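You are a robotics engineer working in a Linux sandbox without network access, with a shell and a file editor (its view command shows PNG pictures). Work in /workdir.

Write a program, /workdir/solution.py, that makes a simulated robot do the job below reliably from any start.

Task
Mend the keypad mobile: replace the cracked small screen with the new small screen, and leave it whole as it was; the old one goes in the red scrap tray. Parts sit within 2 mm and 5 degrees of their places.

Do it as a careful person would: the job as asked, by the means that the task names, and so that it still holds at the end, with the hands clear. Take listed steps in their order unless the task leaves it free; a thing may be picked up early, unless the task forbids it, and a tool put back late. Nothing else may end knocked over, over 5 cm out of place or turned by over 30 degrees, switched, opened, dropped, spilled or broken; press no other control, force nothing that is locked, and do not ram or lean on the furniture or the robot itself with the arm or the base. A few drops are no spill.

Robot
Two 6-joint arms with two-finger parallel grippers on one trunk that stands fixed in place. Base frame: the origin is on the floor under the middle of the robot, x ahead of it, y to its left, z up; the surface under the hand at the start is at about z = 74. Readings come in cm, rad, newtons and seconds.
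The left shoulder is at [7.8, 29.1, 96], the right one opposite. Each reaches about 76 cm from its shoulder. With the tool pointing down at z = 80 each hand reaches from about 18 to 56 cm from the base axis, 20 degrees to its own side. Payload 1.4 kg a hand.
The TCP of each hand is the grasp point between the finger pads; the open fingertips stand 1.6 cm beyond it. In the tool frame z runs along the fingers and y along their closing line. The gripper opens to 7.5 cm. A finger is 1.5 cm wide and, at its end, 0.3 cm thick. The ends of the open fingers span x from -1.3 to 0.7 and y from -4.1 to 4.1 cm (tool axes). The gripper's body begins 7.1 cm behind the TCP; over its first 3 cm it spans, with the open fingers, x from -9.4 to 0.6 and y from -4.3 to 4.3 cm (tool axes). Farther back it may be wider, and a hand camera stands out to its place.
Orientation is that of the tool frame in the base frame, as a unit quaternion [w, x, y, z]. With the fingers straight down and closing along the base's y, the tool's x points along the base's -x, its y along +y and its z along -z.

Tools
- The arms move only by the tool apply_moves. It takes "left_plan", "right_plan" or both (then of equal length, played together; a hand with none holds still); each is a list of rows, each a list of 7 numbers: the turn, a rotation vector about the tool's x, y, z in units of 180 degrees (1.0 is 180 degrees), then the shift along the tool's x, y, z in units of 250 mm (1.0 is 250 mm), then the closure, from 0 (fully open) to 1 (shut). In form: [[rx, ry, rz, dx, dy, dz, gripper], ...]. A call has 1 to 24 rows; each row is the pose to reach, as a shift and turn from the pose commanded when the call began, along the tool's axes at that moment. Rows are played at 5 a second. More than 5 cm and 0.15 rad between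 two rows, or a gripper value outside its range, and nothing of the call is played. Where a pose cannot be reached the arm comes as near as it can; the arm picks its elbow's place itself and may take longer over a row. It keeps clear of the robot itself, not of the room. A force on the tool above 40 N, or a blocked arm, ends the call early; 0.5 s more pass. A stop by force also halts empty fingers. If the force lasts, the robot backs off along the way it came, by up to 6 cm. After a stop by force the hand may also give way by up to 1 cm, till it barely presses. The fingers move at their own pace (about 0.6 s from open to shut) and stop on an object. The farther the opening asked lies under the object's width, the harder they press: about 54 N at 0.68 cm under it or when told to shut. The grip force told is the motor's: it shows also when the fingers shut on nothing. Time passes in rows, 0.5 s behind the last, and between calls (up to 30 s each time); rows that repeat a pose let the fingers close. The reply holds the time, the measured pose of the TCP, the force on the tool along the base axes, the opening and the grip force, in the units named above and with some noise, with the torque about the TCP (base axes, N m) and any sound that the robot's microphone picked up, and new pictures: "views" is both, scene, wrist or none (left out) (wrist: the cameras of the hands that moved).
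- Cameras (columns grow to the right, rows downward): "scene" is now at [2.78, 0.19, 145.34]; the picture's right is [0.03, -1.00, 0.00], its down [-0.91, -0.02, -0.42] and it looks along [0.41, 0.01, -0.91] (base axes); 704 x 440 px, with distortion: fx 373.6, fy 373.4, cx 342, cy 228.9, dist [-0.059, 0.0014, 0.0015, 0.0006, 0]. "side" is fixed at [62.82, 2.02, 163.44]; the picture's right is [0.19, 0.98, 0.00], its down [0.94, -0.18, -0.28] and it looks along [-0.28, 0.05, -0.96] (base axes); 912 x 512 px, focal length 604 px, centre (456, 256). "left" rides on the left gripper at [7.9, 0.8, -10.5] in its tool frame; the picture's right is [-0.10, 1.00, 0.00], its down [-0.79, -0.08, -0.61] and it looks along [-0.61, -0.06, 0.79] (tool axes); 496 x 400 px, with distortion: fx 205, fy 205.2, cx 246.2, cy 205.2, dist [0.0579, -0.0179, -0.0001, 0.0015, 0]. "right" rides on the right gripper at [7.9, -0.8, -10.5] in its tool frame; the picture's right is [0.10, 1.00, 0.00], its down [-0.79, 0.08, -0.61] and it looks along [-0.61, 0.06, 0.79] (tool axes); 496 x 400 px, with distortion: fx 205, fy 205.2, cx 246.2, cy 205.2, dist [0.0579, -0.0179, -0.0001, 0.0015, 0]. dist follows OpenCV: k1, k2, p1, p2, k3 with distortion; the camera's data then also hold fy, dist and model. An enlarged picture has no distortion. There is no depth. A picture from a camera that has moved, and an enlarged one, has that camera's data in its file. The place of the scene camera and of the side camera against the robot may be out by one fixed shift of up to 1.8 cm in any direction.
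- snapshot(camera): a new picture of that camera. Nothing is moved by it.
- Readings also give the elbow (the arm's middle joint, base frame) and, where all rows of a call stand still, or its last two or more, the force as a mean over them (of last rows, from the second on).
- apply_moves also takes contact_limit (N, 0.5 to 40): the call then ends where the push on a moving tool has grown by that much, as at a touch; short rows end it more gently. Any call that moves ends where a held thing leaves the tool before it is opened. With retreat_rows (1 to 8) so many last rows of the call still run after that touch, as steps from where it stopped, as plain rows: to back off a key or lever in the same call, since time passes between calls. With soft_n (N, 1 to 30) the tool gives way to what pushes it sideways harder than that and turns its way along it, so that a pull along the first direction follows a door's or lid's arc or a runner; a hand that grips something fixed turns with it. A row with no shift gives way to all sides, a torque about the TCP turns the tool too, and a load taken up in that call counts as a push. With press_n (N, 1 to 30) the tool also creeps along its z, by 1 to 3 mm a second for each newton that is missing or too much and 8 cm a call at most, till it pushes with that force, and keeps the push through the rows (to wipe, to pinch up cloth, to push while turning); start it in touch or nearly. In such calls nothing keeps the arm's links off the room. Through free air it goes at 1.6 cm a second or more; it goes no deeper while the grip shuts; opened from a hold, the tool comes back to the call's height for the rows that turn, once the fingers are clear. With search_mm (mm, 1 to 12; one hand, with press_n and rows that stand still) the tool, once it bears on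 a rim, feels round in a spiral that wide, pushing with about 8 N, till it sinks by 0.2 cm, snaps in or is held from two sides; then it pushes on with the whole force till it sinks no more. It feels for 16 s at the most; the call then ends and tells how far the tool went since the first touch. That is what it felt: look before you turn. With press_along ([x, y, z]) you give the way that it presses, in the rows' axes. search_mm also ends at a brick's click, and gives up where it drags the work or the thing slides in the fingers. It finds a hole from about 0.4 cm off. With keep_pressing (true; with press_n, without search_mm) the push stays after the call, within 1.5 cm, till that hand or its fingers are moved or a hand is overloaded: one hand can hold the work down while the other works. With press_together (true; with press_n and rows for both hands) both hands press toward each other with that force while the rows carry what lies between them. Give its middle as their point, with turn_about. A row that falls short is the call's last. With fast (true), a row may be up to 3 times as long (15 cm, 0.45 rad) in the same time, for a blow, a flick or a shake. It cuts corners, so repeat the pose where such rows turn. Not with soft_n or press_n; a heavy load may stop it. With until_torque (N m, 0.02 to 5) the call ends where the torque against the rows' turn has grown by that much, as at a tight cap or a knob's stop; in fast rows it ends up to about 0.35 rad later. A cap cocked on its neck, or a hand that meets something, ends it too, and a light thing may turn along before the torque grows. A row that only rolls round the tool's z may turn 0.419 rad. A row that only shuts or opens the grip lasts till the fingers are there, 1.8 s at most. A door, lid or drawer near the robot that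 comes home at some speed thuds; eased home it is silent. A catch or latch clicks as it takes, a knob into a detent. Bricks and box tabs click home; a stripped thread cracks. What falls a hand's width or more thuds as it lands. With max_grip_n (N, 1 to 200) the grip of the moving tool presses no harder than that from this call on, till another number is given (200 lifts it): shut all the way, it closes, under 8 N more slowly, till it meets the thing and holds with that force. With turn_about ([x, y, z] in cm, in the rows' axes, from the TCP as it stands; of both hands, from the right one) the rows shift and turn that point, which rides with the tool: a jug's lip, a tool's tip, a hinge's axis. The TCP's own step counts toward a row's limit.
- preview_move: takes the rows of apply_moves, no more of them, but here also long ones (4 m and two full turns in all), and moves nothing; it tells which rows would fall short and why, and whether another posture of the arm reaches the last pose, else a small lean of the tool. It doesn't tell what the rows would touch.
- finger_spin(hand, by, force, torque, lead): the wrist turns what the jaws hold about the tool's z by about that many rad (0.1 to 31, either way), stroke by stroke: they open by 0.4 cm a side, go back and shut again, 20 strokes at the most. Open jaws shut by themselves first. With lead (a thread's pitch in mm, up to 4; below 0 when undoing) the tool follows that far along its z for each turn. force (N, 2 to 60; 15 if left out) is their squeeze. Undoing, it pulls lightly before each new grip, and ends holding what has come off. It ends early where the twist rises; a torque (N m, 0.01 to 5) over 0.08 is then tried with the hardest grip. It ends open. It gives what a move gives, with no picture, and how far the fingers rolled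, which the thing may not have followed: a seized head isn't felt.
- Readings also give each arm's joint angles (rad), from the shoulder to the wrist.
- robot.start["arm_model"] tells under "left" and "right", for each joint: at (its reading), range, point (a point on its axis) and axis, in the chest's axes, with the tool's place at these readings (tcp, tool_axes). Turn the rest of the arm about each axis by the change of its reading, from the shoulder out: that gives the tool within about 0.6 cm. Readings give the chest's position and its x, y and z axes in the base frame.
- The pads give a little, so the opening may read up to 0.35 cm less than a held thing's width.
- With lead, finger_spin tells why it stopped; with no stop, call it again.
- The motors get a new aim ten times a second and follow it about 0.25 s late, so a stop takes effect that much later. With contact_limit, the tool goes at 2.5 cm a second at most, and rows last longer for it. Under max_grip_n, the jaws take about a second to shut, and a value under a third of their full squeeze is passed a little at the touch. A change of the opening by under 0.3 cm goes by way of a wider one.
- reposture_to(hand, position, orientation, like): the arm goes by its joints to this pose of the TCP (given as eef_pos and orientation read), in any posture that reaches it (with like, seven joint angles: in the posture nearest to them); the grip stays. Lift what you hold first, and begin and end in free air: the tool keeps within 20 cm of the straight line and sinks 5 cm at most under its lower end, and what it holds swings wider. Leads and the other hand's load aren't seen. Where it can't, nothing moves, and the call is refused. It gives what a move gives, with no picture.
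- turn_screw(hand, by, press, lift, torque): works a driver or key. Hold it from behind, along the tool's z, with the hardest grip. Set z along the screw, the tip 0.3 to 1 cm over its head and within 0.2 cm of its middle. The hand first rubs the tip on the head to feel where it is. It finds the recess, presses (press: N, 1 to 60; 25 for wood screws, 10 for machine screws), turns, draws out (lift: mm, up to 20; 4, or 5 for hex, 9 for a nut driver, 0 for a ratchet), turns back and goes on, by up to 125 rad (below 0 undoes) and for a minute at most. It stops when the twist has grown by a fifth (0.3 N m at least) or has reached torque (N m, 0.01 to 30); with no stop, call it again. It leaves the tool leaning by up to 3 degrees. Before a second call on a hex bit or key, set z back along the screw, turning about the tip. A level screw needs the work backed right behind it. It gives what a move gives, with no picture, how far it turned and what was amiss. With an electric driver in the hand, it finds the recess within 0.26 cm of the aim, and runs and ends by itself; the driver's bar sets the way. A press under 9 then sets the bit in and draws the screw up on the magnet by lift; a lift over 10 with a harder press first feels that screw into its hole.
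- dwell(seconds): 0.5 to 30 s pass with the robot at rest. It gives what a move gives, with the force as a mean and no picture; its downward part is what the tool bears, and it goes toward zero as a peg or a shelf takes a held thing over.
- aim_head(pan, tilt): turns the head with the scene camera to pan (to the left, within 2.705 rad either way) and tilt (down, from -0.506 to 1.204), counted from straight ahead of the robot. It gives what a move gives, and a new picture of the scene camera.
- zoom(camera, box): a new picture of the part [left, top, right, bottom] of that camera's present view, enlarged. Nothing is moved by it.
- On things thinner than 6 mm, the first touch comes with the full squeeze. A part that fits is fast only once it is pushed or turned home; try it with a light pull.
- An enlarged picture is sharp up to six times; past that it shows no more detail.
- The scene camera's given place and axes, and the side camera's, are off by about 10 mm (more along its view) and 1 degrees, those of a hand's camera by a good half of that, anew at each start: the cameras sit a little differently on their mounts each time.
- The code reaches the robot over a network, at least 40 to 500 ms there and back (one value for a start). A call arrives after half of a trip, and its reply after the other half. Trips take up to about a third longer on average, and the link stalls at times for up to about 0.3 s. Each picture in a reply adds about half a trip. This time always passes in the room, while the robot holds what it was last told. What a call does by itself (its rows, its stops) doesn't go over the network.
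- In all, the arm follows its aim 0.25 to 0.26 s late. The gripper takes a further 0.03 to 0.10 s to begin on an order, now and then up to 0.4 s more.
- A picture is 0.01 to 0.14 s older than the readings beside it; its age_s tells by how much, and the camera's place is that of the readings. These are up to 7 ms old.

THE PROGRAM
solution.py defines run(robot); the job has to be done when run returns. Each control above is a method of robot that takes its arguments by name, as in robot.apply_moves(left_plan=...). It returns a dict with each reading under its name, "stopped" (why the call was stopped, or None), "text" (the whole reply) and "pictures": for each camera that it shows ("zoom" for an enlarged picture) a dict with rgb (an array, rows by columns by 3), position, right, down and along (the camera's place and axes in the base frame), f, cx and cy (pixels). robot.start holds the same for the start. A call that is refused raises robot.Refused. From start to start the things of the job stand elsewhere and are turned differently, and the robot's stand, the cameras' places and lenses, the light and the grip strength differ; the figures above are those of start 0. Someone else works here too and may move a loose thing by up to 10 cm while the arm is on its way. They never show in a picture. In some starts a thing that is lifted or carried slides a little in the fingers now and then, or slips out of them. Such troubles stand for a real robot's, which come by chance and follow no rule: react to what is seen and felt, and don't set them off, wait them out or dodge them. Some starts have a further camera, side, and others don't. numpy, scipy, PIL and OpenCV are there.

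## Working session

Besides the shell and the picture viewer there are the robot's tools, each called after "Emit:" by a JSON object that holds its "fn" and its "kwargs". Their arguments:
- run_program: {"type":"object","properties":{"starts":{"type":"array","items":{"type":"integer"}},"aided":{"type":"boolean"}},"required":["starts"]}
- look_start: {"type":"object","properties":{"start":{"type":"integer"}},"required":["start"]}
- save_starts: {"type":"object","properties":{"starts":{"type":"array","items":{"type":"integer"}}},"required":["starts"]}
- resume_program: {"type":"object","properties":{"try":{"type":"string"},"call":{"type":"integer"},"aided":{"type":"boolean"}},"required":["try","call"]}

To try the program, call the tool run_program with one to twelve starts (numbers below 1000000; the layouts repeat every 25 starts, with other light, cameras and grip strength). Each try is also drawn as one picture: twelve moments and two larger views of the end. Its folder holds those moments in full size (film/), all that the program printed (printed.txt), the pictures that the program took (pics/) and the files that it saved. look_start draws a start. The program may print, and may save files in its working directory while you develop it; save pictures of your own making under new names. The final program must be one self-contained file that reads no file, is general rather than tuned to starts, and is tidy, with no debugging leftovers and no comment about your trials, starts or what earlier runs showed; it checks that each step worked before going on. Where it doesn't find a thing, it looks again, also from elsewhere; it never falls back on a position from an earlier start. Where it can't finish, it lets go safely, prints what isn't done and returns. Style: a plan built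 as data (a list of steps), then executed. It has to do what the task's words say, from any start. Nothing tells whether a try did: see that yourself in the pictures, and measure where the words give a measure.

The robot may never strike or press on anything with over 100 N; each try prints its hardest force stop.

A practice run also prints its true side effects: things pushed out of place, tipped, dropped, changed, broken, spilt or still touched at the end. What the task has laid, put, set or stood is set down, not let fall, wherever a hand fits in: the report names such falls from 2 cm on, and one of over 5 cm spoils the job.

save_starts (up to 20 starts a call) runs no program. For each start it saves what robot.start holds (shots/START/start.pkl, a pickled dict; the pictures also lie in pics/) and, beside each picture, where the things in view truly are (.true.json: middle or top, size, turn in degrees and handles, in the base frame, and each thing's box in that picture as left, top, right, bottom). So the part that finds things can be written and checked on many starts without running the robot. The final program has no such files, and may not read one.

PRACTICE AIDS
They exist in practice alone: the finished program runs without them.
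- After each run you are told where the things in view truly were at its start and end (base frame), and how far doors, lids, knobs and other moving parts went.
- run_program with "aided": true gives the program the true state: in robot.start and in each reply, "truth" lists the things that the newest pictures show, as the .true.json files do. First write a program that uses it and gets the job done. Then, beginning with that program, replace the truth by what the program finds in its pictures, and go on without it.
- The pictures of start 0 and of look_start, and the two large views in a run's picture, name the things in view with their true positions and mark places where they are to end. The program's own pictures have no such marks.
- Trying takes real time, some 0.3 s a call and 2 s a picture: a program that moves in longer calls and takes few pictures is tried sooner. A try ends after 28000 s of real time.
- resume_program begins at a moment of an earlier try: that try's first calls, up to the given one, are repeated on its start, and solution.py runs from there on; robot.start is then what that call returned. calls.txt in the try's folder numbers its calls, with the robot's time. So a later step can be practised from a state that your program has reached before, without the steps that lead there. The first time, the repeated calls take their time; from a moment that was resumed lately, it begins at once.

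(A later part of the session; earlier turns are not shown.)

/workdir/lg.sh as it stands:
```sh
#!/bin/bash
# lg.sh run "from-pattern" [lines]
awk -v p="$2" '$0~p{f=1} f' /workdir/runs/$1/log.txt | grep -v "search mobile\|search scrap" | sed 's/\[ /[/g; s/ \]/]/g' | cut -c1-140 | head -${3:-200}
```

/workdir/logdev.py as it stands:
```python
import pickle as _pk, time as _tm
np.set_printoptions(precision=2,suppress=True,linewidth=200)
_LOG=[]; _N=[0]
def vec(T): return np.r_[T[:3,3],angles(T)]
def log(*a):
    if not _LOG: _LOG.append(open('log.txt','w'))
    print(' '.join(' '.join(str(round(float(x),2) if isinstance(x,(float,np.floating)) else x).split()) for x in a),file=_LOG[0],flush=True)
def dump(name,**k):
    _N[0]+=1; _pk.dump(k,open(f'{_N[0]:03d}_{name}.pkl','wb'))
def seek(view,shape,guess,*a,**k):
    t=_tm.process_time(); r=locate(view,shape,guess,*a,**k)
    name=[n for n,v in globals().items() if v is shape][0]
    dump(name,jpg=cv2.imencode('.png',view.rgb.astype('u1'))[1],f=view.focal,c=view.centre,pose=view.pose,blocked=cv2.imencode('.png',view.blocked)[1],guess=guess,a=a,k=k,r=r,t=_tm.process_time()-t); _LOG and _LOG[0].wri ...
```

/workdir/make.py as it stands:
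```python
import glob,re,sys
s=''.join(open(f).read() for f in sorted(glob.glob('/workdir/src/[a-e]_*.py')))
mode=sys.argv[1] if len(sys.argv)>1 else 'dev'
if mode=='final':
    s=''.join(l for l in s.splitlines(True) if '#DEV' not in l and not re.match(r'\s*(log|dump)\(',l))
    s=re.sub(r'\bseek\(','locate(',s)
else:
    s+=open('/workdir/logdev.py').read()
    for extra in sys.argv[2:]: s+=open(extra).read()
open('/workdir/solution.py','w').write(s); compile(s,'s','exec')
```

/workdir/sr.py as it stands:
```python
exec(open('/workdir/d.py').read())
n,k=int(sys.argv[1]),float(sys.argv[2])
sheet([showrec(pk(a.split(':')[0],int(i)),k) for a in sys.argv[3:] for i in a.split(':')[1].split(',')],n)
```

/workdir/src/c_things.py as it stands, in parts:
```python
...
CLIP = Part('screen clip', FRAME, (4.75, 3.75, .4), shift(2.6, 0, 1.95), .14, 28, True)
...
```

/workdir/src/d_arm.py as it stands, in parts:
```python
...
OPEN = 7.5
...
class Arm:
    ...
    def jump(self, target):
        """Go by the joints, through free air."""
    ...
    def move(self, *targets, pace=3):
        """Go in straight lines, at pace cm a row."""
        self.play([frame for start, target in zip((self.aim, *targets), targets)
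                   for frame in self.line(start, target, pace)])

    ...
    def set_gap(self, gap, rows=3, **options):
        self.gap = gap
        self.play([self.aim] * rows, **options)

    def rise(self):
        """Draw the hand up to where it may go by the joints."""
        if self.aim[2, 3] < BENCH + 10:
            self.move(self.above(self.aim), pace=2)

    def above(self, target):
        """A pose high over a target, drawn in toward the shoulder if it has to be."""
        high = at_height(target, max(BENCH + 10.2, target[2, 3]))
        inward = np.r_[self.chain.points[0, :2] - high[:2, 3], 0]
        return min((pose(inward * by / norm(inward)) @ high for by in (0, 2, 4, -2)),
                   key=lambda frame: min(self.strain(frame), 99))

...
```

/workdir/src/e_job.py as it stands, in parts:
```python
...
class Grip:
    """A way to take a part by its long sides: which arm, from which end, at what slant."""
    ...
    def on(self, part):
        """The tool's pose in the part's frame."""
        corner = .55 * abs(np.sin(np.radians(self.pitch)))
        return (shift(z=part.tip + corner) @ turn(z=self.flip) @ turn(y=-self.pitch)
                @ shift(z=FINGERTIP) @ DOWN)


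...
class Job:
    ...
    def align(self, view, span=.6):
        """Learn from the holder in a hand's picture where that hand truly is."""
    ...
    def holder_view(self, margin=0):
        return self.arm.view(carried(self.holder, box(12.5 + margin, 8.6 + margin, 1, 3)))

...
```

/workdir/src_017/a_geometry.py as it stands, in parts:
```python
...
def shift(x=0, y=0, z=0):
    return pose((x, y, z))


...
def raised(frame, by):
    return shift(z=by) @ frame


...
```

Emit:
{"fn": "run_program", "kwargs": {"starts": [311,208]}}

```text
start 311: the program ran to its end; ended at 343 s after 128 calls; force stops 0; side effects: none; picture: runs/022_start311/film.png
truly, at the start (base frame, cm): keypad middle [47.2, 4.0, 76.2], turned -45.0 degrees; new small screen middle [35.2, 11.1, 75.2], turned -46.0 degrees; front cover middle [49.0, 5.9, 76.0], turned -45.0 degrees; cracked small screen middle [50.8, 7.7, 76.0], turned -45.0 degrees; scrap top [58.2, -3.3, 74.4], turned -45.0 degrees; charging port board middle [29.9, 24.2, 75.2], turned -48.0 degrees; fingerprint sensor plate middle [33.6, 27.9, 75.0], turned -47.0 degrees; parts mat middle [41.5, 17.2, 74.5], turned -46.0 degrees; earpiece middle [26.2, 20.6, 75.2], turned -42.0 degrees; small main board middle [37.4, 31.7, 75.2], turned -43.0 degrees; parts mat middle [27.1, 27.1, 74.5], turned -45.0 degrees; vibration motor middle [22.7, 17.0, 75.2], turned -48.0 degrees; twin camera middle [25.3, 31.2, 75.3], turned -49.0 degrees; compact battery middle [30.5, 36.4, 75.3], turned -47.0 degrees; loudspeaker middle [21.3, 27.2, 75.2], turned -42.0 degrees; slotted speaker mesh middle [17.3, 23.3, 75.1], turned -45.0 degrees
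truly, at the end (base frame, cm): keypad middle [47.2, 4.0, 76.2], turned -45.0 degrees; new small screen middle [35.2, 11.1, 75.2], turned -46.0 degrees; screen clip middle [50.8, 7.7, 76.1], turned -45.0 degrees; front cover middle [49.0, 5.9, 76.0], turned -45.0 degrees; cracked small screen middle [50.8, 7.7, 76.0], turned -45.0 degrees; scrap top [58.2, -3.3, 74.4], turned -45.0 degrees; compact battery middle [30.5, 36.4, 75.3], turned -47.0 degrees; twin camera middle [25.3, 31.2, 75.3], turned -49.0 degrees; fingerprint sensor plate middle [33.6, 27.9, 75.0], turned -47.0 degrees; small main board middle [37.4, 31.7, 75.2], turned -43.0 degrees; parts mat middle [27.1, 27.1, 74.5], turned -45.0 degrees; charging port board middle [29.9, 24.2, 75.2], turned -48.0 degrees; loudspeaker middle [21.3, 27.2, 75.2], turned -42.0 degrees; earpiece middle [26.2, 20.6, 75.2], turned -42.0 degrees; slotted speaker mesh middle [17.3, 23.3, 75.1], turned -45.0 degrees; vibration motor middle [22.7, 17.0, 75.2], turned -48.0 degrees

start 208: the program ran to its end; ended at 328 s after 126 calls; force stops 0; side effects: none; picture: runs/022_start208/film.png
truly, at the start (base frame, cm): keypad middle [41.2, -0.5, 76.2], turned -90.0 degrees; new small screen middle [33.3, 14.7, 75.2], turned -97.0 degrees; front cover middle [43.8, -0.5, 76.0], turned -90.0 degrees; cracked small screen middle [46.4, -0.5, 76.0], turned -90.0 degrees; scrap top [43.8, -13.5, 74.4], turned -90.0 degrees; parts mat middle [42.0, 13.7, 74.5], turned -97.0 degrees; red scrap tray middle [43.8, -13.5, 75.1], turned -90.0 degrees; vibration motor middle [33.1, 26.0, 75.2], turned -93.0 degrees; earpiece middle [38.1, 26.0, 75.2], turned -87.0 degrees; charging port board middle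 [43.3, 26.0, 75.2], turned -93.0 degrees; fingerprint sensor plate middle [48.5, 26.0, 75.0], turned -92.0 degrees; slotted speaker mesh middle [33.7, 34.2, 75.1], turned -90.0 degrees; parts mat middle [43.3, 30.0, 74.5], turned -90.0 degrees; loudspeaker middle [39.3, 34.2, 75.2], turned -87.0 degrees; twin camera middle [44.9, 34.2, 75.3], turned -94.0 degrees; small main board middle [53.9, 26.0, 75.2], turned -88.0 degrees
truly, at the end (base frame, cm): keypad middle [41.2, -0.5, 76.2], turned -90.0 degrees; new small screen middle [33.3, 14.7, 75.2], turned -97.0 degrees; screen clip middle [46.4, -0.5, 76.1], turned -90.0 degrees; front cover middle [43.8, -0.5, 76.0], turned -90.0 degrees; cracked small screen middle [46.4, -0.5, 76.0], turned -90.0 degrees; scrap top [43.8, -13.5, 74.4], turned -90.0 degrees; slotted speaker mesh middle [33.7, 34.2, 75.1], turned -90.0 degrees; vibration motor middle [33.1, 26.0, 75.2], turned -93.0 degrees; loudspeaker middle [39.3, 34.2, 75.2], turned -87.0 degrees; earpiece middle [38.1, 26.0, 75.2], turned -87.0 degrees; twin camera middle [44.9, 34.2, 75.3], turned -94.0 degrees; charging port board middle [43.3, 26.0, 75.2], turned -93.0 degrees; parts mat middle [43.3, 30.0, 74.5], turned -90.0 degrees; fingerprint sensor plate middle [48.5, 26.0, 75.0], turned -92.0 degrees; compact battery middle [52.3, 34.2, 75.3], turned -92.0 degrees; parts mat middle [42.0, 13.7, 74.5], turned -97.0 degrees
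```

```bash
cd /workdir; grep -h "^S\|^V\|==== p\|TROUB\|heard" runs/022*/log.txt | cut -c1-200
```

```text
==== p0
S nolimit 1row -18 6 6 5 6 6 6 5 5 dt 0.97 5.01
S nolimit ramp 1 2 2 2 2 2 2 2 2 dt 3.56 4.99
S tiny pose -7 -7 -6 -6 -5 -5 -5 -4 -4 dt 1.76 4.99
S nolimit moving -11 11 -15 8 -22 1 3 -32 -14 dt 1.97 4.98
S small step 6 6 6 6 6 6 6 6 6 dt 1.05 4.99
S limit 1row -3 -11 2 0 1 24 -22 -1 -2 dt 1.05 4.96
S limit ramp -3 -6 -15 -4 -14 -1 -1 -1 -1 dt 3.81 5.03
S limit moving -5 4 -3 2 -1 -1 -26 -16 9 dt 2.07 5.01
S limit 6 9 -2 -4 -19 17 5 5 -14 -5 dt 2.26 5.0
S full shut 12 -6 -3 -14 17 -1 -1 -18 -1 dt 2.23 4.96
S 200 full 14 -4 20 8 8 -19 -4 -13 -12 dt 1.52 4.97
S settles 6 -5 -5 -10 10 -7 -2 -5 -5 dt 5.39 4.97
==== p0
S nolimit 1row -3 0 1 1 1 1 1 1 1 dt 0.94 5.01
S nolimit ramp 6 -12 5 5 5 5 5 5 5 dt 3.66 5.01
S tiny pose -24 -24 -23 -23 -23 -22 -22 -22 -21 dt 1.79 5.01
S nolimit moving -11 7 7 7 -15 9 8 -18 -3 dt 2.01 5.01
S small step -7 8 -27 -27 11 -18 -2 -2 -8 dt 1.14 5.02
S limit 1row -12 -9 16 21 -22 2 6 6 6 dt 1.0 4.94
S limit ramp -4 -8 -2 -3 -2 -2 -2 -2 -2 dt 3.55 5.06
S limit moving 21 -12 9 -18 -20 -30 -41 -8 -13 dt 2.0 5.05
S limit 6 -9 -4 -2 3 18 -21 -9 -32 -30 dt 2.24 5.05
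S full shut -1 4 -29 -12 16 -15 -22 -17 -19 dt 2.22 4.99
S 200 full -14 -19 7 -40 -30 -19 -9 -9 -4 dt 1.59 4.95
S settles -20 -17 -3 -6 1 4 -17 -18 0 dt 5.4 4.95
```

```bash
cd /workdir; cat > exp.py <<'EOF'
def probe(job, flip):
    arm = job.arm
    hold = Grip(arm, flip, 0 if arm.side == 'left' else 7).on(CLIP)
    target = raised(job.holder @ CLIP.seat, 2.2) @ hold
    arm.rise(); arm.jump(arm.above(target)); arm.set_gap(5)
    job.align(job.holder_view(3), 1.8)
    arm.move(target, pace=2)
    job.align(job.holder_view(), 1)
    e = lambda: '%d,%d,%d' % tuple(np.round(100 * (arm.tool - target)[:3, 3]))
    rng = np.random.default_rng(1)
    def raw(gaps, dz=None, **k):
        dz = dz if dz is not None else [0] * len(gaps)
        r = job.robot.apply_moves(**{arm.side + '_plan': [[0, 0, 0, 0, 0, z / 25, 1 - g / OPEN] for g, z in zip(gaps, dz)]}, **k)
        arm.reply = r; arm.gap = gaps[-1]
    def series(name, f, n):
        for rep in range(4):
            arm.gap = 5
            arm.move(shift(*rng.normal(size=2) * .3, 1) @ target, target, pace=.5)
            out = [e()]; t = arm.reply['t']
            for i in range(n):
                f(i); out.append(e())
            log('S', name, *out, 'dt', (arm.reply['t'] - t) / n)
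    a = lambda i: (4, 5) if i % 2 else (5, 4)
    series('wig.03', lambda i: raw([5] * 12, [.03, 0] * 6), 5)
    series('wig.01', lambda i: raw([5] * 12, [.01, 0] * 6), 3)
    series('ramp', lambda i: raw(list(np.linspace(*a(i), 13)[1:])), 5)
    series('limit ramp', lambda i: raw(list(np.linspace(*a(i), 13)[1:]), max_grip_n=28), 5)
    series('flutter', lambda i: raw([4.6, 5] * 6, max_grip_n=200), 4)
PLAN = PLAN[:2] + [('p0', probe, (0,))]
TRIES = 1
EOF
python3 make.py dev exp.py
```

```text
(no output)
```

Emit:
{"fn": "run_program", "kwargs": {"starts": [311,208]}}

```text
start 311: the program ran to its end; ended at 426 s after 128 calls; force stops 0; side effects: none; picture: runs/023_start311/film.png
truly, at the start (base frame, cm): keypad middle [47.2, 4.0, 76.2], turned -45.0 degrees; new small screen middle [35.2, 11.1, 75.2], turned -46.0 degrees; front cover middle [49.0, 5.9, 76.0], turned -45.0 degrees; cracked small screen middle [50.8, 7.7, 76.0], turned -45.0 degrees; scrap top [58.2, -3.3, 74.4], turned -45.0 degrees; charging port board middle [29.9, 24.2, 75.2], turned -48.0 degrees; fingerprint sensor plate middle [33.6, 27.9, 75.0], turned -47.0 degrees; parts mat middle [41.5, 17.2, 74.5], turned -46.0 degrees; earpiece middle [26.2, 20.6, 75.2], turned -42.0 degrees; small main board middle [37.4, 31.7, 75.2], turned -43.0 degrees; parts mat middle [27.1, 27.1, 74.5], turned -45.0 degrees; vibration motor middle [22.7, 17.0, 75.2], turned -48.0 degrees; twin camera middle [25.3, 31.2, 75.3], turned -49.0 degrees; compact battery middle [30.5, 36.4, 75.3], turned -47.0 degrees; loudspeaker middle [21.3, 27.2, 75.2], turned -42.0 degrees; slotted speaker mesh middle [17.3, 23.3, 75.1], turned -45.0 degrees
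truly, at the end (base frame, cm): keypad middle [47.2, 4.0, 76.2], turned -45.0 degrees; new small screen middle [35.2, 11.1, 75.2], turned -46.0 degrees; screen clip middle [50.8, 7.7, 76.1], turned -45.0 degrees; front cover middle [49.0, 5.9, 76.0], turned -45.0 degrees; cracked small screen middle [50.8, 7.7, 76.0], turned -45.0 degrees; scrap top [58.2, -3.3, 74.4], turned -45.0 degrees; compact battery middle [30.5, 36.4, 75.3], turned -47.0 degrees; twin camera middle [25.3, 31.2, 75.3], turned -49.0 degrees; fingerprint sensor plate middle [33.6, 27.9, 75.0], turned -47.0 degrees; small main board middle [37.4, 31.7, 75.2], turned -43.0 degrees; parts mat middle [27.1, 27.1, 74.5], turned -45.0 degrees; charging port board middle [29.9, 24.2, 75.2], turned -48.0 degrees; loudspeaker middle [21.3, 27.2, 75.2], turned -42.0 degrees; earpiece middle [26.2, 20.6, 75.2], turned -42.0 degrees; slotted speaker mesh middle [17.3, 23.3, 75.1], turned -45.0 degrees; vibration motor middle [22.7, 17.0, 75.2], turned -48.0 degrees

start 208: the program ran to its end; ended at 400 s after 126 calls; force stops 0; side effects: none; picture: runs/023_start208/film.png
truly, at the start (base frame, cm): keypad middle [41.2, -0.5, 76.2], turned -90.0 degrees; new small screen middle [33.3, 14.7, 75.2], turned -97.0 degrees; front cover middle [43.8, -0.5, 76.0], turned -90.0 degrees; cracked small screen middle [46.4, -0.5, 76.0], turned -90.0 degrees; scrap top [43.8, -13.5, 74.4], turned -90.0 degrees; parts mat middle [42.0, 13.7, 74.5], turned -97.0 degrees; red scrap tray middle [43.8, -13.5, 75.1], turned -90.0 degrees; vibration motor middle [33.1, 26.0, 75.2], turned -93.0 degrees; earpiece middle [38.1, 26.0, 75.2], turned -87.0 degrees; charging port board middle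 [43.3, 26.0, 75.2], turned -93.0 degrees; fingerprint sensor plate middle [48.5, 26.0, 75.0], turned -92.0 degrees; slotted speaker mesh middle [33.7, 34.2, 75.1], turned -90.0 degrees; parts mat middle [43.3, 30.0, 74.5], turned -90.0 degrees; loudspeaker middle [39.3, 34.2, 75.2], turned -87.0 degrees; twin camera middle [44.9, 34.2, 75.3], turned -94.0 degrees; small main board middle [53.9, 26.0, 75.2], turned -88.0 degrees
truly, at the end (base frame, cm): keypad middle [41.2, -0.5, 76.2], turned -90.0 degrees; new small screen middle [33.3, 14.7, 75.2], turned -97.0 degrees; screen clip middle [46.4, -0.5, 76.1], turned -90.0 degrees; front cover middle [43.8, -0.5, 76.0], turned -90.0 degrees; cracked small screen middle [46.4, -0.5, 76.0], turned -90.0 degrees; scrap top [43.8, -13.5, 74.4], turned -90.0 degrees; slotted speaker mesh middle [33.7, 34.2, 75.1], turned -90.0 degrees; vibration motor middle [33.1, 26.0, 75.2], turned -93.0 degrees; loudspeaker middle [39.3, 34.2, 75.2], turned -87.0 degrees; earpiece middle [38.1, 26.0, 75.2], turned -87.0 degrees; twin camera middle [44.9, 34.2, 75.3], turned -94.0 degrees; charging port board middle [43.3, 26.0, 75.2], turned -93.0 degrees; parts mat middle [43.3, 30.0, 74.5], turned -90.0 degrees; fingerprint sensor plate middle [48.5, 26.0, 75.0], turned -92.0 degrees; compact battery middle [52.3, 34.2, 75.3], turned -92.0 degrees; parts mat middle [42.0, 13.7, 74.5], turned -97.0 degrees
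```

```bash
cd /workdir; grep -h "^S\|^V\|==== p\|TROUB\|heard" runs/023*/log.txt | cut -c1-200
```

```text
==== p0
S wig.03 1,4,15 3,0,10 7,8,20 -4,2,0 -3,2,-1 -3,2,-4 dt 2.98
S wig.03 5,2,26 4,8,14 -3,-1,4 0,-1,3 7,6,15 -6,-6,-2 dt 3.0
S wig.03 -15,-20,-43 -14,-7,-32 -5,-2,-13 -10,-5,-23 -7,-7,-22 1,0,-7 dt 2.96
S wig.03 -15,2,-1 1,9,15 -2,12,13 -2,7,8 -6,4,0 -2,7,8 dt 2.96
S wig.01 12,21,23 -7,0,-10 -7,0,-9 -6,1,-9 dt 2.97
S wig.01 -4,0,1 -12,0,-14 -14,5,-14 -4,-3,-11 dt 2.97
S wig.01 0,2,31 -6,5,17 -2,1,14 -4,5,7 dt 2.97
S wig.01 -7,1,7 -4,5,15 -10,-2,-6 -6,2,3 dt 2.97
S ramp 12,5,21 -1,0,-9 5,4,5 5,2,-7 5,2,-7 9,2,6 dt 3.8
S ramp -8,0,19 -4,-5,5 -12,-6,-12 -7,-1,-15 -5,-9,-5 -6,-8,-5 dt 3.86
S ramp 4,1,24 4,5,24 5,-2,8 -4,-4,-17 -2,-3,-3 10,2,18 dt 3.82
S ramp -10,-9,-41 -6,-3,-11 -3,-5,-18 2,-2,2 3,-2,2 3,-2,2 dt 4.04
S limit ramp 6,-10,20 -5,-8,-5 0,-4,-3 -8,1,-14 -2,-4,-6 6,6,19 dt 3.86
S limit ramp 5,1,15 -4,-12,-14 9,-6,10 2,-7,-11 3,-4,-2 3,-4,-1 dt 4.0
S limit ramp 6,-2,13 -2,-7,-19 3,-8,4 7,1,2 7,1,2 7,1,2 dt 3.58
S limit ramp -1,-11,-15 -13,-14,-28 -5,-5,2 -2,-3,-10 -2,-1,6 3,5,28 dt 3.88
S flutter -7,12,-4 -7,9,1 -6,6,2 -1,7,1 -4,0,-14 dt 4.3
S flutter -13,-6,-22 -12,-7,-13 -7,-3,-7 -18,-9,-23 -7,-4,-7 dt 4.58
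S flutter 6,-10,22 -5,-7,-23 5,0,-1 1,-7,-13 0,-7,-11 dt 4.65
S flutter -2,-11,-11 4,-7,0 7,-6,2 1,-7,-6 -13,-8,-37 dt 4.42
==== p0
S wig.03 14,6,20 -10,10,-12 5,4,9 5,2,19 -3,7,6 14,0,9 dt 2.98
S wig.03 2,2,-15 -15,10,-38 -17,10,-41 -4,8,-25 0,3,-14 -3,1,-19 dt 2.98
S wig.03 -10,-5,-15 -18,7,-31 -5,7,-15 -5,8,-11 5,1,-3 -3,5,-15 dt 2.98
S wig.03 6,3,44 1,-1,17 14,-6,19 11,4,14 8,2,10 7,1,9 dt 2.98
S wig.01 2,0,3 0,0,0 -1,-2,1 6,-1,6 dt 3.0
S wig.01 -1,0,10 1,2,6 7,-5,14 12,-4,17 dt 3.0
S wig.01 8,-3,29 0,6,16 8,-1,12 4,0,6 dt 3.0
S wig.01 2,-2,37 6,-7,27 0,3,13 4,-2,15 dt 3.0
S ramp 13,-2,26 -5,5,-17 -4,2,-6 -2,3,-3 -2,3,-3 -1,3,-3 dt 3.9
S ramp 20,6,23 1,1,-20 -3,4,-20 18,-10,18 -10,11,-33 18,-4,13 dt 4.08
S ramp -10,0,-13 -6,4,-14 8,-5,17 -1,5,-4 -13,5,-26 15,7,-2 dt 3.8
S ramp -16,16,-38 -9,12,-22 0,7,1 -10,13,-22 -12,15,-24 -8,13,-11 dt 3.86
S limit ramp -8,-14,11 -12,-5,-7 -11,-6,-10 -5,-2,0 -4,-1,3 -14,1,-28 dt 3.48
S limit ramp -23,0,-25 -13,0,-16 -6,2,-10 -8,1,-17 1,3,-7 -12,2,-12 dt 4.0
S limit ramp 14,-10,35 -8,-11,-16 2,-4,-5 7,-8,9 10,-11,14 -6,0,-21 dt 4.06
S limit ramp -9,1,-23 2,-2,13 -10,2,-9 -6,1,6 -7,0,6 7,-4,18 dt 3.96
S flutter 6,17,32 -13,12,-29 -2,8,-10 8,6,-7 -9,11,-31 dt 4.75
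S flutter -14,8,-16 -13,13,-21 -11,7,-24 -12,10,-33 0,1,-4 dt 5.08
S flutter -5,-12,4 -7,-13,-10 -4,-14,-13 -4,-12,-13 -4,-11,-13 dt 5.17
S flutter -3,-12,10 2,-11,-4 -9,-5,-20 -1,-4,-14 -6,-5,-10 dt 4.85
```

```bash
cd /workdir; ./lg.sh 019_start309 "click on the screen clip" 60 | grep -v "mount\|bias\|settle"; echo; ./lg.sh 019_start311 "click on the front" 60 | grep -v "mount\|bias\|settle"
```

```text
==== click on the screen clip
grip screen clip left 0 0 True
#68 #69 see screen clip 0.84 [0.24 -0.04 -0.1 0.78 -1.45 0.08]
#70 see screen clip 0.68 [-0.39 -0.08 0.07 -0.38 0.55 -0.05]
TROUBLE the screen clip is no longer under the hand
grip screen clip left 0 0 True
#81 #82 align 0.98 [0.57 0.07 0.01 -0.14 0.31 0.26]
grip screen clip left 0 0 True
#83 #84 see screen clip 0.85 [-0.63 -0.11 -0.03 0.74 -1.76 -0.35]
#85 see screen clip 0.68 [-0.55 -0.14 0.09 -0.48 0.85 -0.15]
TROUBLE the screen clip is no longer under the hand
grip screen clip left 0 0 True
#91 #92 align 0.99 [-0.69 -0.01 -0.01 -0. -0.21 0.04]
grip screen clip left 0 0 True
#93 #94 see screen clip 0.86 [0.61 -0.05 0.01 0.67 -1.62 -0.09]
#95 see screen clip 0.63 [-0.2 0. 0.04 -0.28 0.4 0.15]
TROUBLE the screen clip is no longer under the hand

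==== click on the front cover
grip front cover left 0 0 True
#97 #98 see front cover 0.98 [-0.18 -0.07 -0.05 0.24 0.28 0.09]
#99 see front cover 0.0 [1.08 0.99 -0.15 -0. -0. 3.33]
TROUBLE the front cover is no longer under the hand
grip front cover left 0 0 True
#110 #111 align 0.99 [-0.33 0.01 0.04 -0.01 -0.06 0.17]
grip front cover left 0 0 True
#112 #113 see front cover 0.0 [2.84 3.25 -1.1 0. 0. -1.6]
#114 #115 see front cover 0.99 [-0.48 -8.89 -0.08 -0.3 0.11 -24.55]
grip front cover right 0 21 True
#116 #117 align 0.93 [0.29 -0.15 0.18 0.92 -0.48 0.82]
grip front cover right 0 21 True
#118 #119 see front cover 0.98 [0.16 0.26 -0.24 -0.23 -0.21 -0.04]
#120 see front cover 0.93 [-0.04 0.07 -0.03 0.04 -0.06 0.04]
#121 see front cover 0.86 [0.01 -0.05 0.05 0.08 -0.11 -0.04]
shut -0.1 [0.12 0.05 0.06 -0. 0.2 -0.11]
lift 2.2 1.81 [-0.2, 0.2, -0.4] 4.7
#122 #123 #124 #125 held front cover 0.89 [-0.06 0.06 0.03 0.07 0.06 -0.13]
carry [48.24 6.11 75.6 0. 0. 44.38]
#126 held front cover 0.89 [-0.02 -0.01 -0. -0.07 0.25 -0.02]
#127 #128 align 0.44 [0.01 0.25 -0.07 0.21 -0.21 0.13]
TROUBLE the holder does not show in the hand's picture
carry [51. -17. 74. 0. 0. 19.99]
touch -0.9 [2.03 1.84 1.47 1.19 0.84 0.53 0.25 -0.07 -0.21 -0.23] [0.9, -0.1, 2.9]
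grip front cover right 0 21 True
#137 #138 align 0.93 [0.22 -0.06 -0.03 -0.08 -0.07 -0.03]
grip front cover right 0 21 True
#139 #140 see front cover 0.97 [-0.13 0.13 0.01 -0.32 -0.39 0.34]
#141 see front cover 0.94 [0.02 -0.14 0.07 0.06 -0.11 -0.34]
#142 see front cover 0.88 [-0.06 0.02 -0.08 -0.01 0.08 0.13]
shut -0.12 [-0.05 -0.01 -0.01 -0.04 -0.14 0.22]
lift 2.2 1.83 [-0.5, -0.6, -1.4] 4.68
#143 held front cover 0.94 [0.01 -0. 0.02 0.07 0.08 -0.]
carry [48.04 5.97 75.6 0. 0. 44.39]
#144 held front cover 0.91 [-0.02 -0.01 0.01 -0.06 0.11 0.01]
#145 #146 align 0.38 [0.01 0.22 -0.05 0.15 -0.17 0.21]
TROUBLE the holder does not show in the hand's picture
carry [45. -11. 74. 0. 0. 20.21]
touch -0.9 [2.05 1.74 1.45 1.08 0.88 0.58 0.27 -0.12 -0.17 -0.19] [0.2, -0.2, 2.6]
```

```bash
cd /workdir; python3 sr.py 3 1.1 019_start309:69,70,95 019_start311:127,128,146
```

```text
(no output)
```

View /workdir/v/a.png

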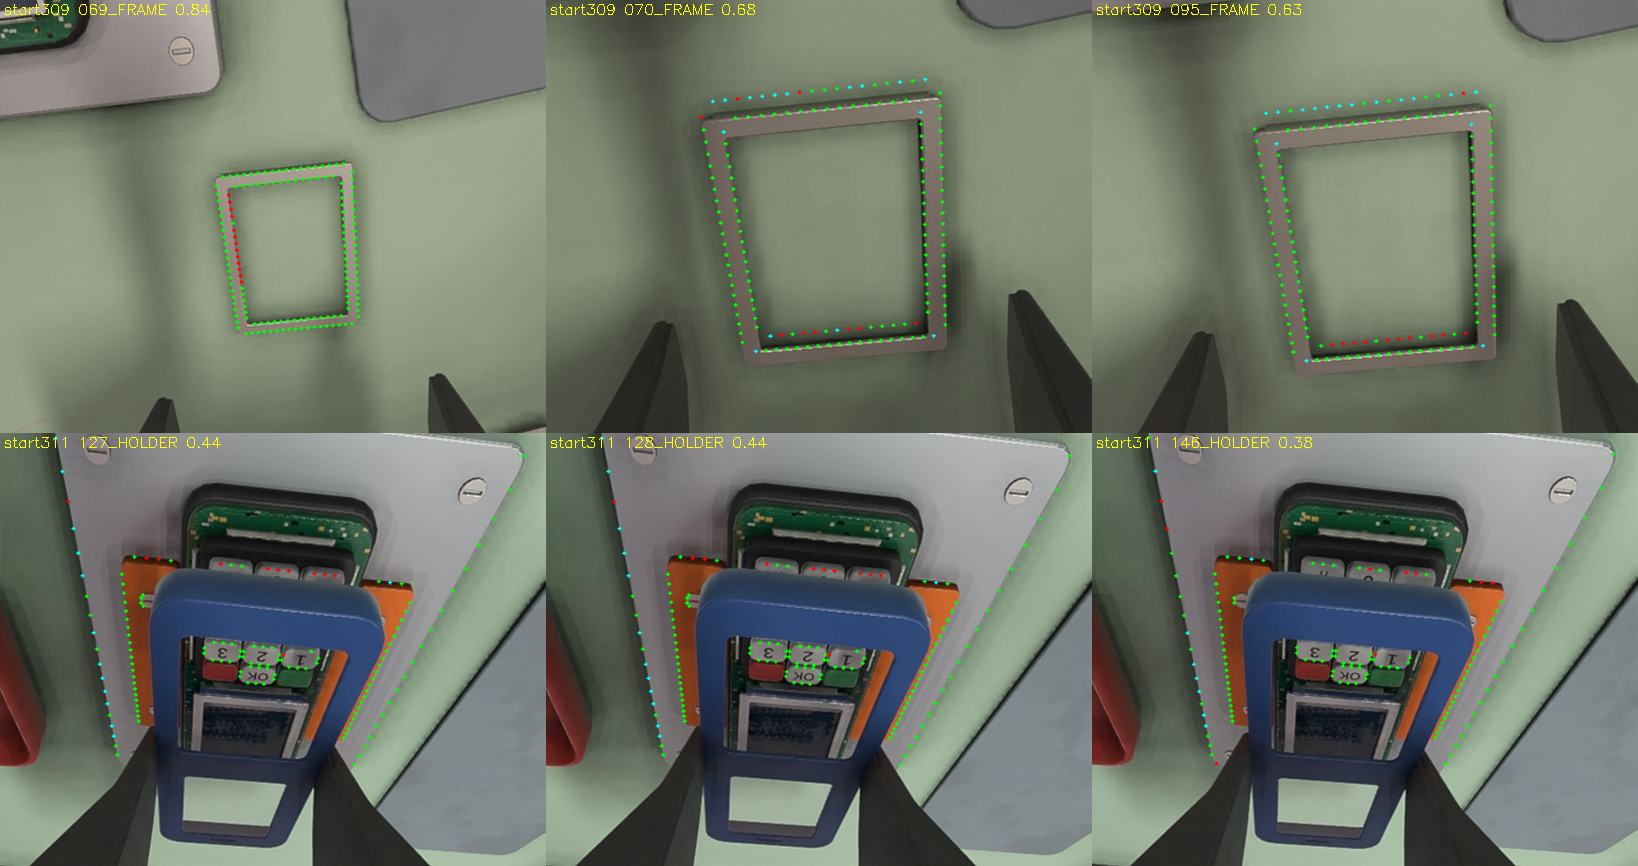

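```bash
cd /workdir; ./lg.sh 019_start311 "click on the screen clip" 26 | grep -v "mount\|bias\|settle"; echo; for f in runs/019*/log.txt; do awk '/====/{p=$2 $3 $4 $5 $6} /pushed|seated|heard|shut/ && p~/putinthe|clickon/{ if($0~/shut/) printf "\n%s shut %s", substr(p,9,9), $5; else if($0~/heard/) printf " %s", $2; else if($0~/pushed/){gsub(/[\[\]]/," "); printf " | %s: %s %s %s", $2,$3,$4,$5} else {gsub(/[\[\]]/," "); printf " => %s %s %s %s %s %s", $3,$4,$5,$6,$7,$8}}' $f; done | sort -s -k1,1
```

```text
==== click on the screen clip
grip screen clip left 0 0 True
#85 #86 see screen clip 0.9 [0.07 -0.05 -0.2 0.16 -0.45 0.27]
#87 see screen clip 0.9 [-0.22 -0.02 0.04 -0.14 0.08 -0.44]
#88 see screen clip 0.88 [0.04 -0.01 0.12 0.09 0.53 0.31]
shut -0.05 [0.03 0.09 0.03 -0.13 -0.11 -0.07]
lift 2.2 1.94 [-0.1, 0.2, 0.3] 3.7
#89 held screen clip 0.82 [0.1 0.11 0.01 0.04 -0.49 0.5]
carry [49.77 7.63 75.95 0. 0. 44.41]
#90 held screen clip 0.85 [-0.03 -0.01 0.01 -0.07 0.12 -0.25]
#91 #92 align 0.99 [0.08 0.09 -0.05 0.15 0.07 0.06]
#93 align 0.98 [-0.06 -0.09 0.06 -0.17 -0.04 -0.04]
ease [0.05 -0.02 0.24] [-1.2, 1.2, 1.2]
pushed 0.35 [0.03 -0.05 -0.11]
heard snap
ease [0.06 -0.02 0.57] [-1.1, -0.2, 1.9]
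pushed 0.7 [0.03 -0.06 -0.13]
heard pop
#94 align 0.99 [-0.01 0.05 -0.02 0.05 -0.04 -0.02]
#95 seated 0.8 [0.03 -0.02 0.07 -0.11 -0.48 -0.15]
==== click on the front cover


hefrontco shut 0.04 | 0.35: 0.07 0.02 0.07 snap | 0.7: 0. 0.04 -0.05 => 0.93 -0. -0. 0.02 0.03 0.15
hefrontco shut -0.01 snap | 0.35: -0.07 -0.05 -0.01 => 0.94 0. -0.01 0. 0.37 0.22
hefrontco shut -0.09 snap | 0.35: -0.05 -0.03 -0.04 => 0.93 0. -0. 0. 0.16 0.04
hefrontco shut -0.01 | 0.35: 0.04 -0.06 0.11 snap | 0.7: -0.05 -0.03 -0.08 => 0.72 0.01 -0. 0.01 -0.14 -0.1
hefrontco shut -0.07 | 0.35: -0. -0.09 0.07 snap | 0.7: -0.07 -0.06 -0.09 => 0.94 0. -0. 0. 0.04 0.03
hefrontco shut 0.05
hefrontco shut -0.01
hefrontco shut -0.06 | 0.35: -0.07 -0.09 0.02 snap | 0.7: -0.01 -0.03 -0.1 => 0.92 0. -0. 0. -0.05 -0.
hescreenc shut -0.03 snap | 0.35: -0.05 0.02 -0.06 => 0.82 0.01 0. 0.01 0.22 0.05
hescreenc shut 0.03 snap | 0.35: 0.02 -0.02 -0.06 => 0.95 -0.01 -0. 0.01 0.2 -0.14
hescreenc shut -0.02 snap | 0.35: 0.01 0.01 -0.06 => 0.95 -0. -0. -0.01 0.09 -0.11
hescreenc shut 0.02 snap | 0.35: -0.09 -0.02 -0.08 => 0.95 0.02 -0. 0.03 0.1 -0.21
hescreenc shut 0.02 snap | 0.35: -0. -0.01 -0.05 => 0.95 -0.01 -0. 0. 0.03 -0.08
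hescreenc shut 0.09 | 0.35: 0.03 -0.05 -0.11 snap | 0.7: 0.03 -0.06 -0.13 pop => 0.8 0.03 -0.02 0.07 -0.11 -0.48
hescreenc shut -0.05
hescreenc shut -0.01 snap | 0.35: -0.05 -0.04 -0.06 => 0.95 -0.01 -0. 0.01 0.11 -0.08
newscreen shut -0.04 | 0.15: 0.04 -0.02 -0.01 => 1.0 0.07 -0. -0.03 -0.01 -0.06
newscreen shut 0.05 | 0.15: 0.03 -0.02 0.14 | 0.35: 0.05 -0.06 0.14 => 0.99 -0.01 0.02 -0.05 0.29 -0.12
newscreen shut -0.05 | 0.15: -0.06 -0.04 0.01 => 0.99 0.04 -0.02 -0.03 0.24 0.06
newscreen shut -0.08 | 0.15: 0.02 -0.05 -0.02 => 0.98 0.03 -0.02 -0.03 0.14 -0.09
newscreen shut 0.06 | 0.15: 0.03 -0.01 -0.02 => 1.0 0.04 -0.01 -0.02 0.2 0.1
newscreen shut -0.09 | 0.15: -0.04 -0.05 0.02 => 0.99 0.05 -0.02 -0.03 0.27 0.09
newscreen shut -0.02 | 0.15: -0.04 -0.06 0.02 => 0.97 0.01 -0.03 -0.02 0.14 0.14
newscreen shut 0.06 | 0.15: 0.04 -0.05 0.08 => 1.0 0.01 0.02 -0.03 0.1 0.09
newscreen shut -0. | 0.15: 0.06 -0.02 0.09 | 0.35: 0.09 -0.05 0.08 => 1.0 0.04 -0.01 -0.03 0.18 0.02
```

```bash
cd /workdir; ./lg.sh 019_start310 "carry .28" 30 | grep -v "mount\|bias\|settle\|align"; ./lg.sh 019_start312 "carry .46.33" 14 | grep -v "mount\|bias\|settle\|align"; ./lg.sh 019_start312 "carry .52.69" 30 | grep -v "mount\|bias\|settle\|align"
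```

```text
carry [28. 2. 74. 0. 0. 44.86]
TROUBLE stopped in row 9 (left hand): the held thing left the tool; the commanded pose is now the measured one
grip screen clip left 0 0 True
grip screen clip left 0 0 True
#68 #69 see screen clip 0.4 [-1.26 -1.18 1.37 0.03 -0.66 -0.44]
#70 #71 see screen clip 0.76 [2.24 -5.21 -1.1 -0.83 -3.13 90.57]
grip screen clip left 180 7 True
#72 #73 see screen clip 0.53 [-0.13 -3.06 1.2 -0.79 -1.87 -0.63]
#74 #75 see screen clip 0.98 [5.44 1.85 1.36 -8.23 8.95 -119.34]
grip screen clip left 0 0 True
#76 #77 see screen clip 0.78 [0.02 0.06 -0.3 -9.18 1.67 1.13]
#78 see screen clip 0.77 [-0.01 0.02 0.1 -2.41 -0.81 -0.64]
#79 see screen clip 0.72 [-0.13 -0.09 0.1 -2.09 -0.31 -0.98]
TROUBLE the screen clip is no longer under the hand
carry [46.33 3.46 75.8 0. 0. 44.48]
#71 #72 #73 #74 held new screen 0.87 [-0.01 -0. -0.01 -0.04 0.06 -0.02]
ease [0.06 -0. 0.23] [-0.9, 0.6, -0.3]
pushed 0.15 [0.04 -0.05 0.08]
#79 seated 1.0 [0.01 0.02 -0.03 0.1 0.09 0.29]
==== click on the screen clip
grip screen clip left 0 0 True
#81 #82 see screen clip 0.88 [0.22 -0.22 -0.11 0.51 -1. 0.15]
#83 see screen clip 0.88 [-0.1 -0.05 0. -0.25 0.14 -0.1]
```

```bash
cd /workdir; ./lg.sh 019_start312 "carry .46.33 3.46 75.95" 12 | grep -v "mount\|bias\|settle\|align"; grep -A22 "TROUBLE stopped in row 12" runs/019_start312/log.txt | grep "see\|grip\|shut"; python3 sr.py 3 1.05 019_start310:69,75,79 019_start312:$(grep -A12 "row 18" runs/019_start312/log.txt | grep "see screen" | head -2 | awk '{printf "%s,", substr($2,2)}')$(grep -A22 "row 12" runs/019_start312/log.txt | grep "see crack" | head -1 | awk '{printf "%s", substr($2,2)}')
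```

```text
carry [46.33 3.46 75.95 0. 0. 44.48]
TROUBLE stopped in row 18 (left hand): the held thing left the tool; the commanded pose is now the measured one
grip screen clip left 0 0 True
grip screen clip left 0 0 True
#93 #94 see screen clip 0.65 [-0.43 -2.07 0.36 -0.44 -0.12 -0.82]
#95 #96 see screen clip 0.67 [5.27 -2.02 -0.23 0.5 -1.3 0.19]
#97 search screen clip True 0.6 [43.53 0.07 74.03 0.27 -0.35 -133.64]
#98 search screen clip True 0.46 [43.75 0.11 73.58 -1.03 0.01 -133.41]
#99 search screen clip True 0.43 [31.46 -10.14 73.96 0.07 0.07 44.77]
grip cracked screen right 0 14 True
grip cracked screen right 0 21 True
#51 #52 see cracked screen 0.99 [ 0.05 0.39 -0.46 0.61 0.04 -10.88]
grip cracked screen right 0 21 True
#53 #54 see cracked screen 0.99 [ 0.11 -0. -0.03 0.56 -0.08 0.02]
#55 see cracked screen 0.99 [-0.03 0.02 -0.02 0.18 -0.04 0. ]
#56 see cracked screen 0.99 [-0.05 0.1 0.03 -0.09 -0.08 -0.09]
shut -0.12 [-0.08 0.02 -0.05 0.11 -0.03 0.11]
```

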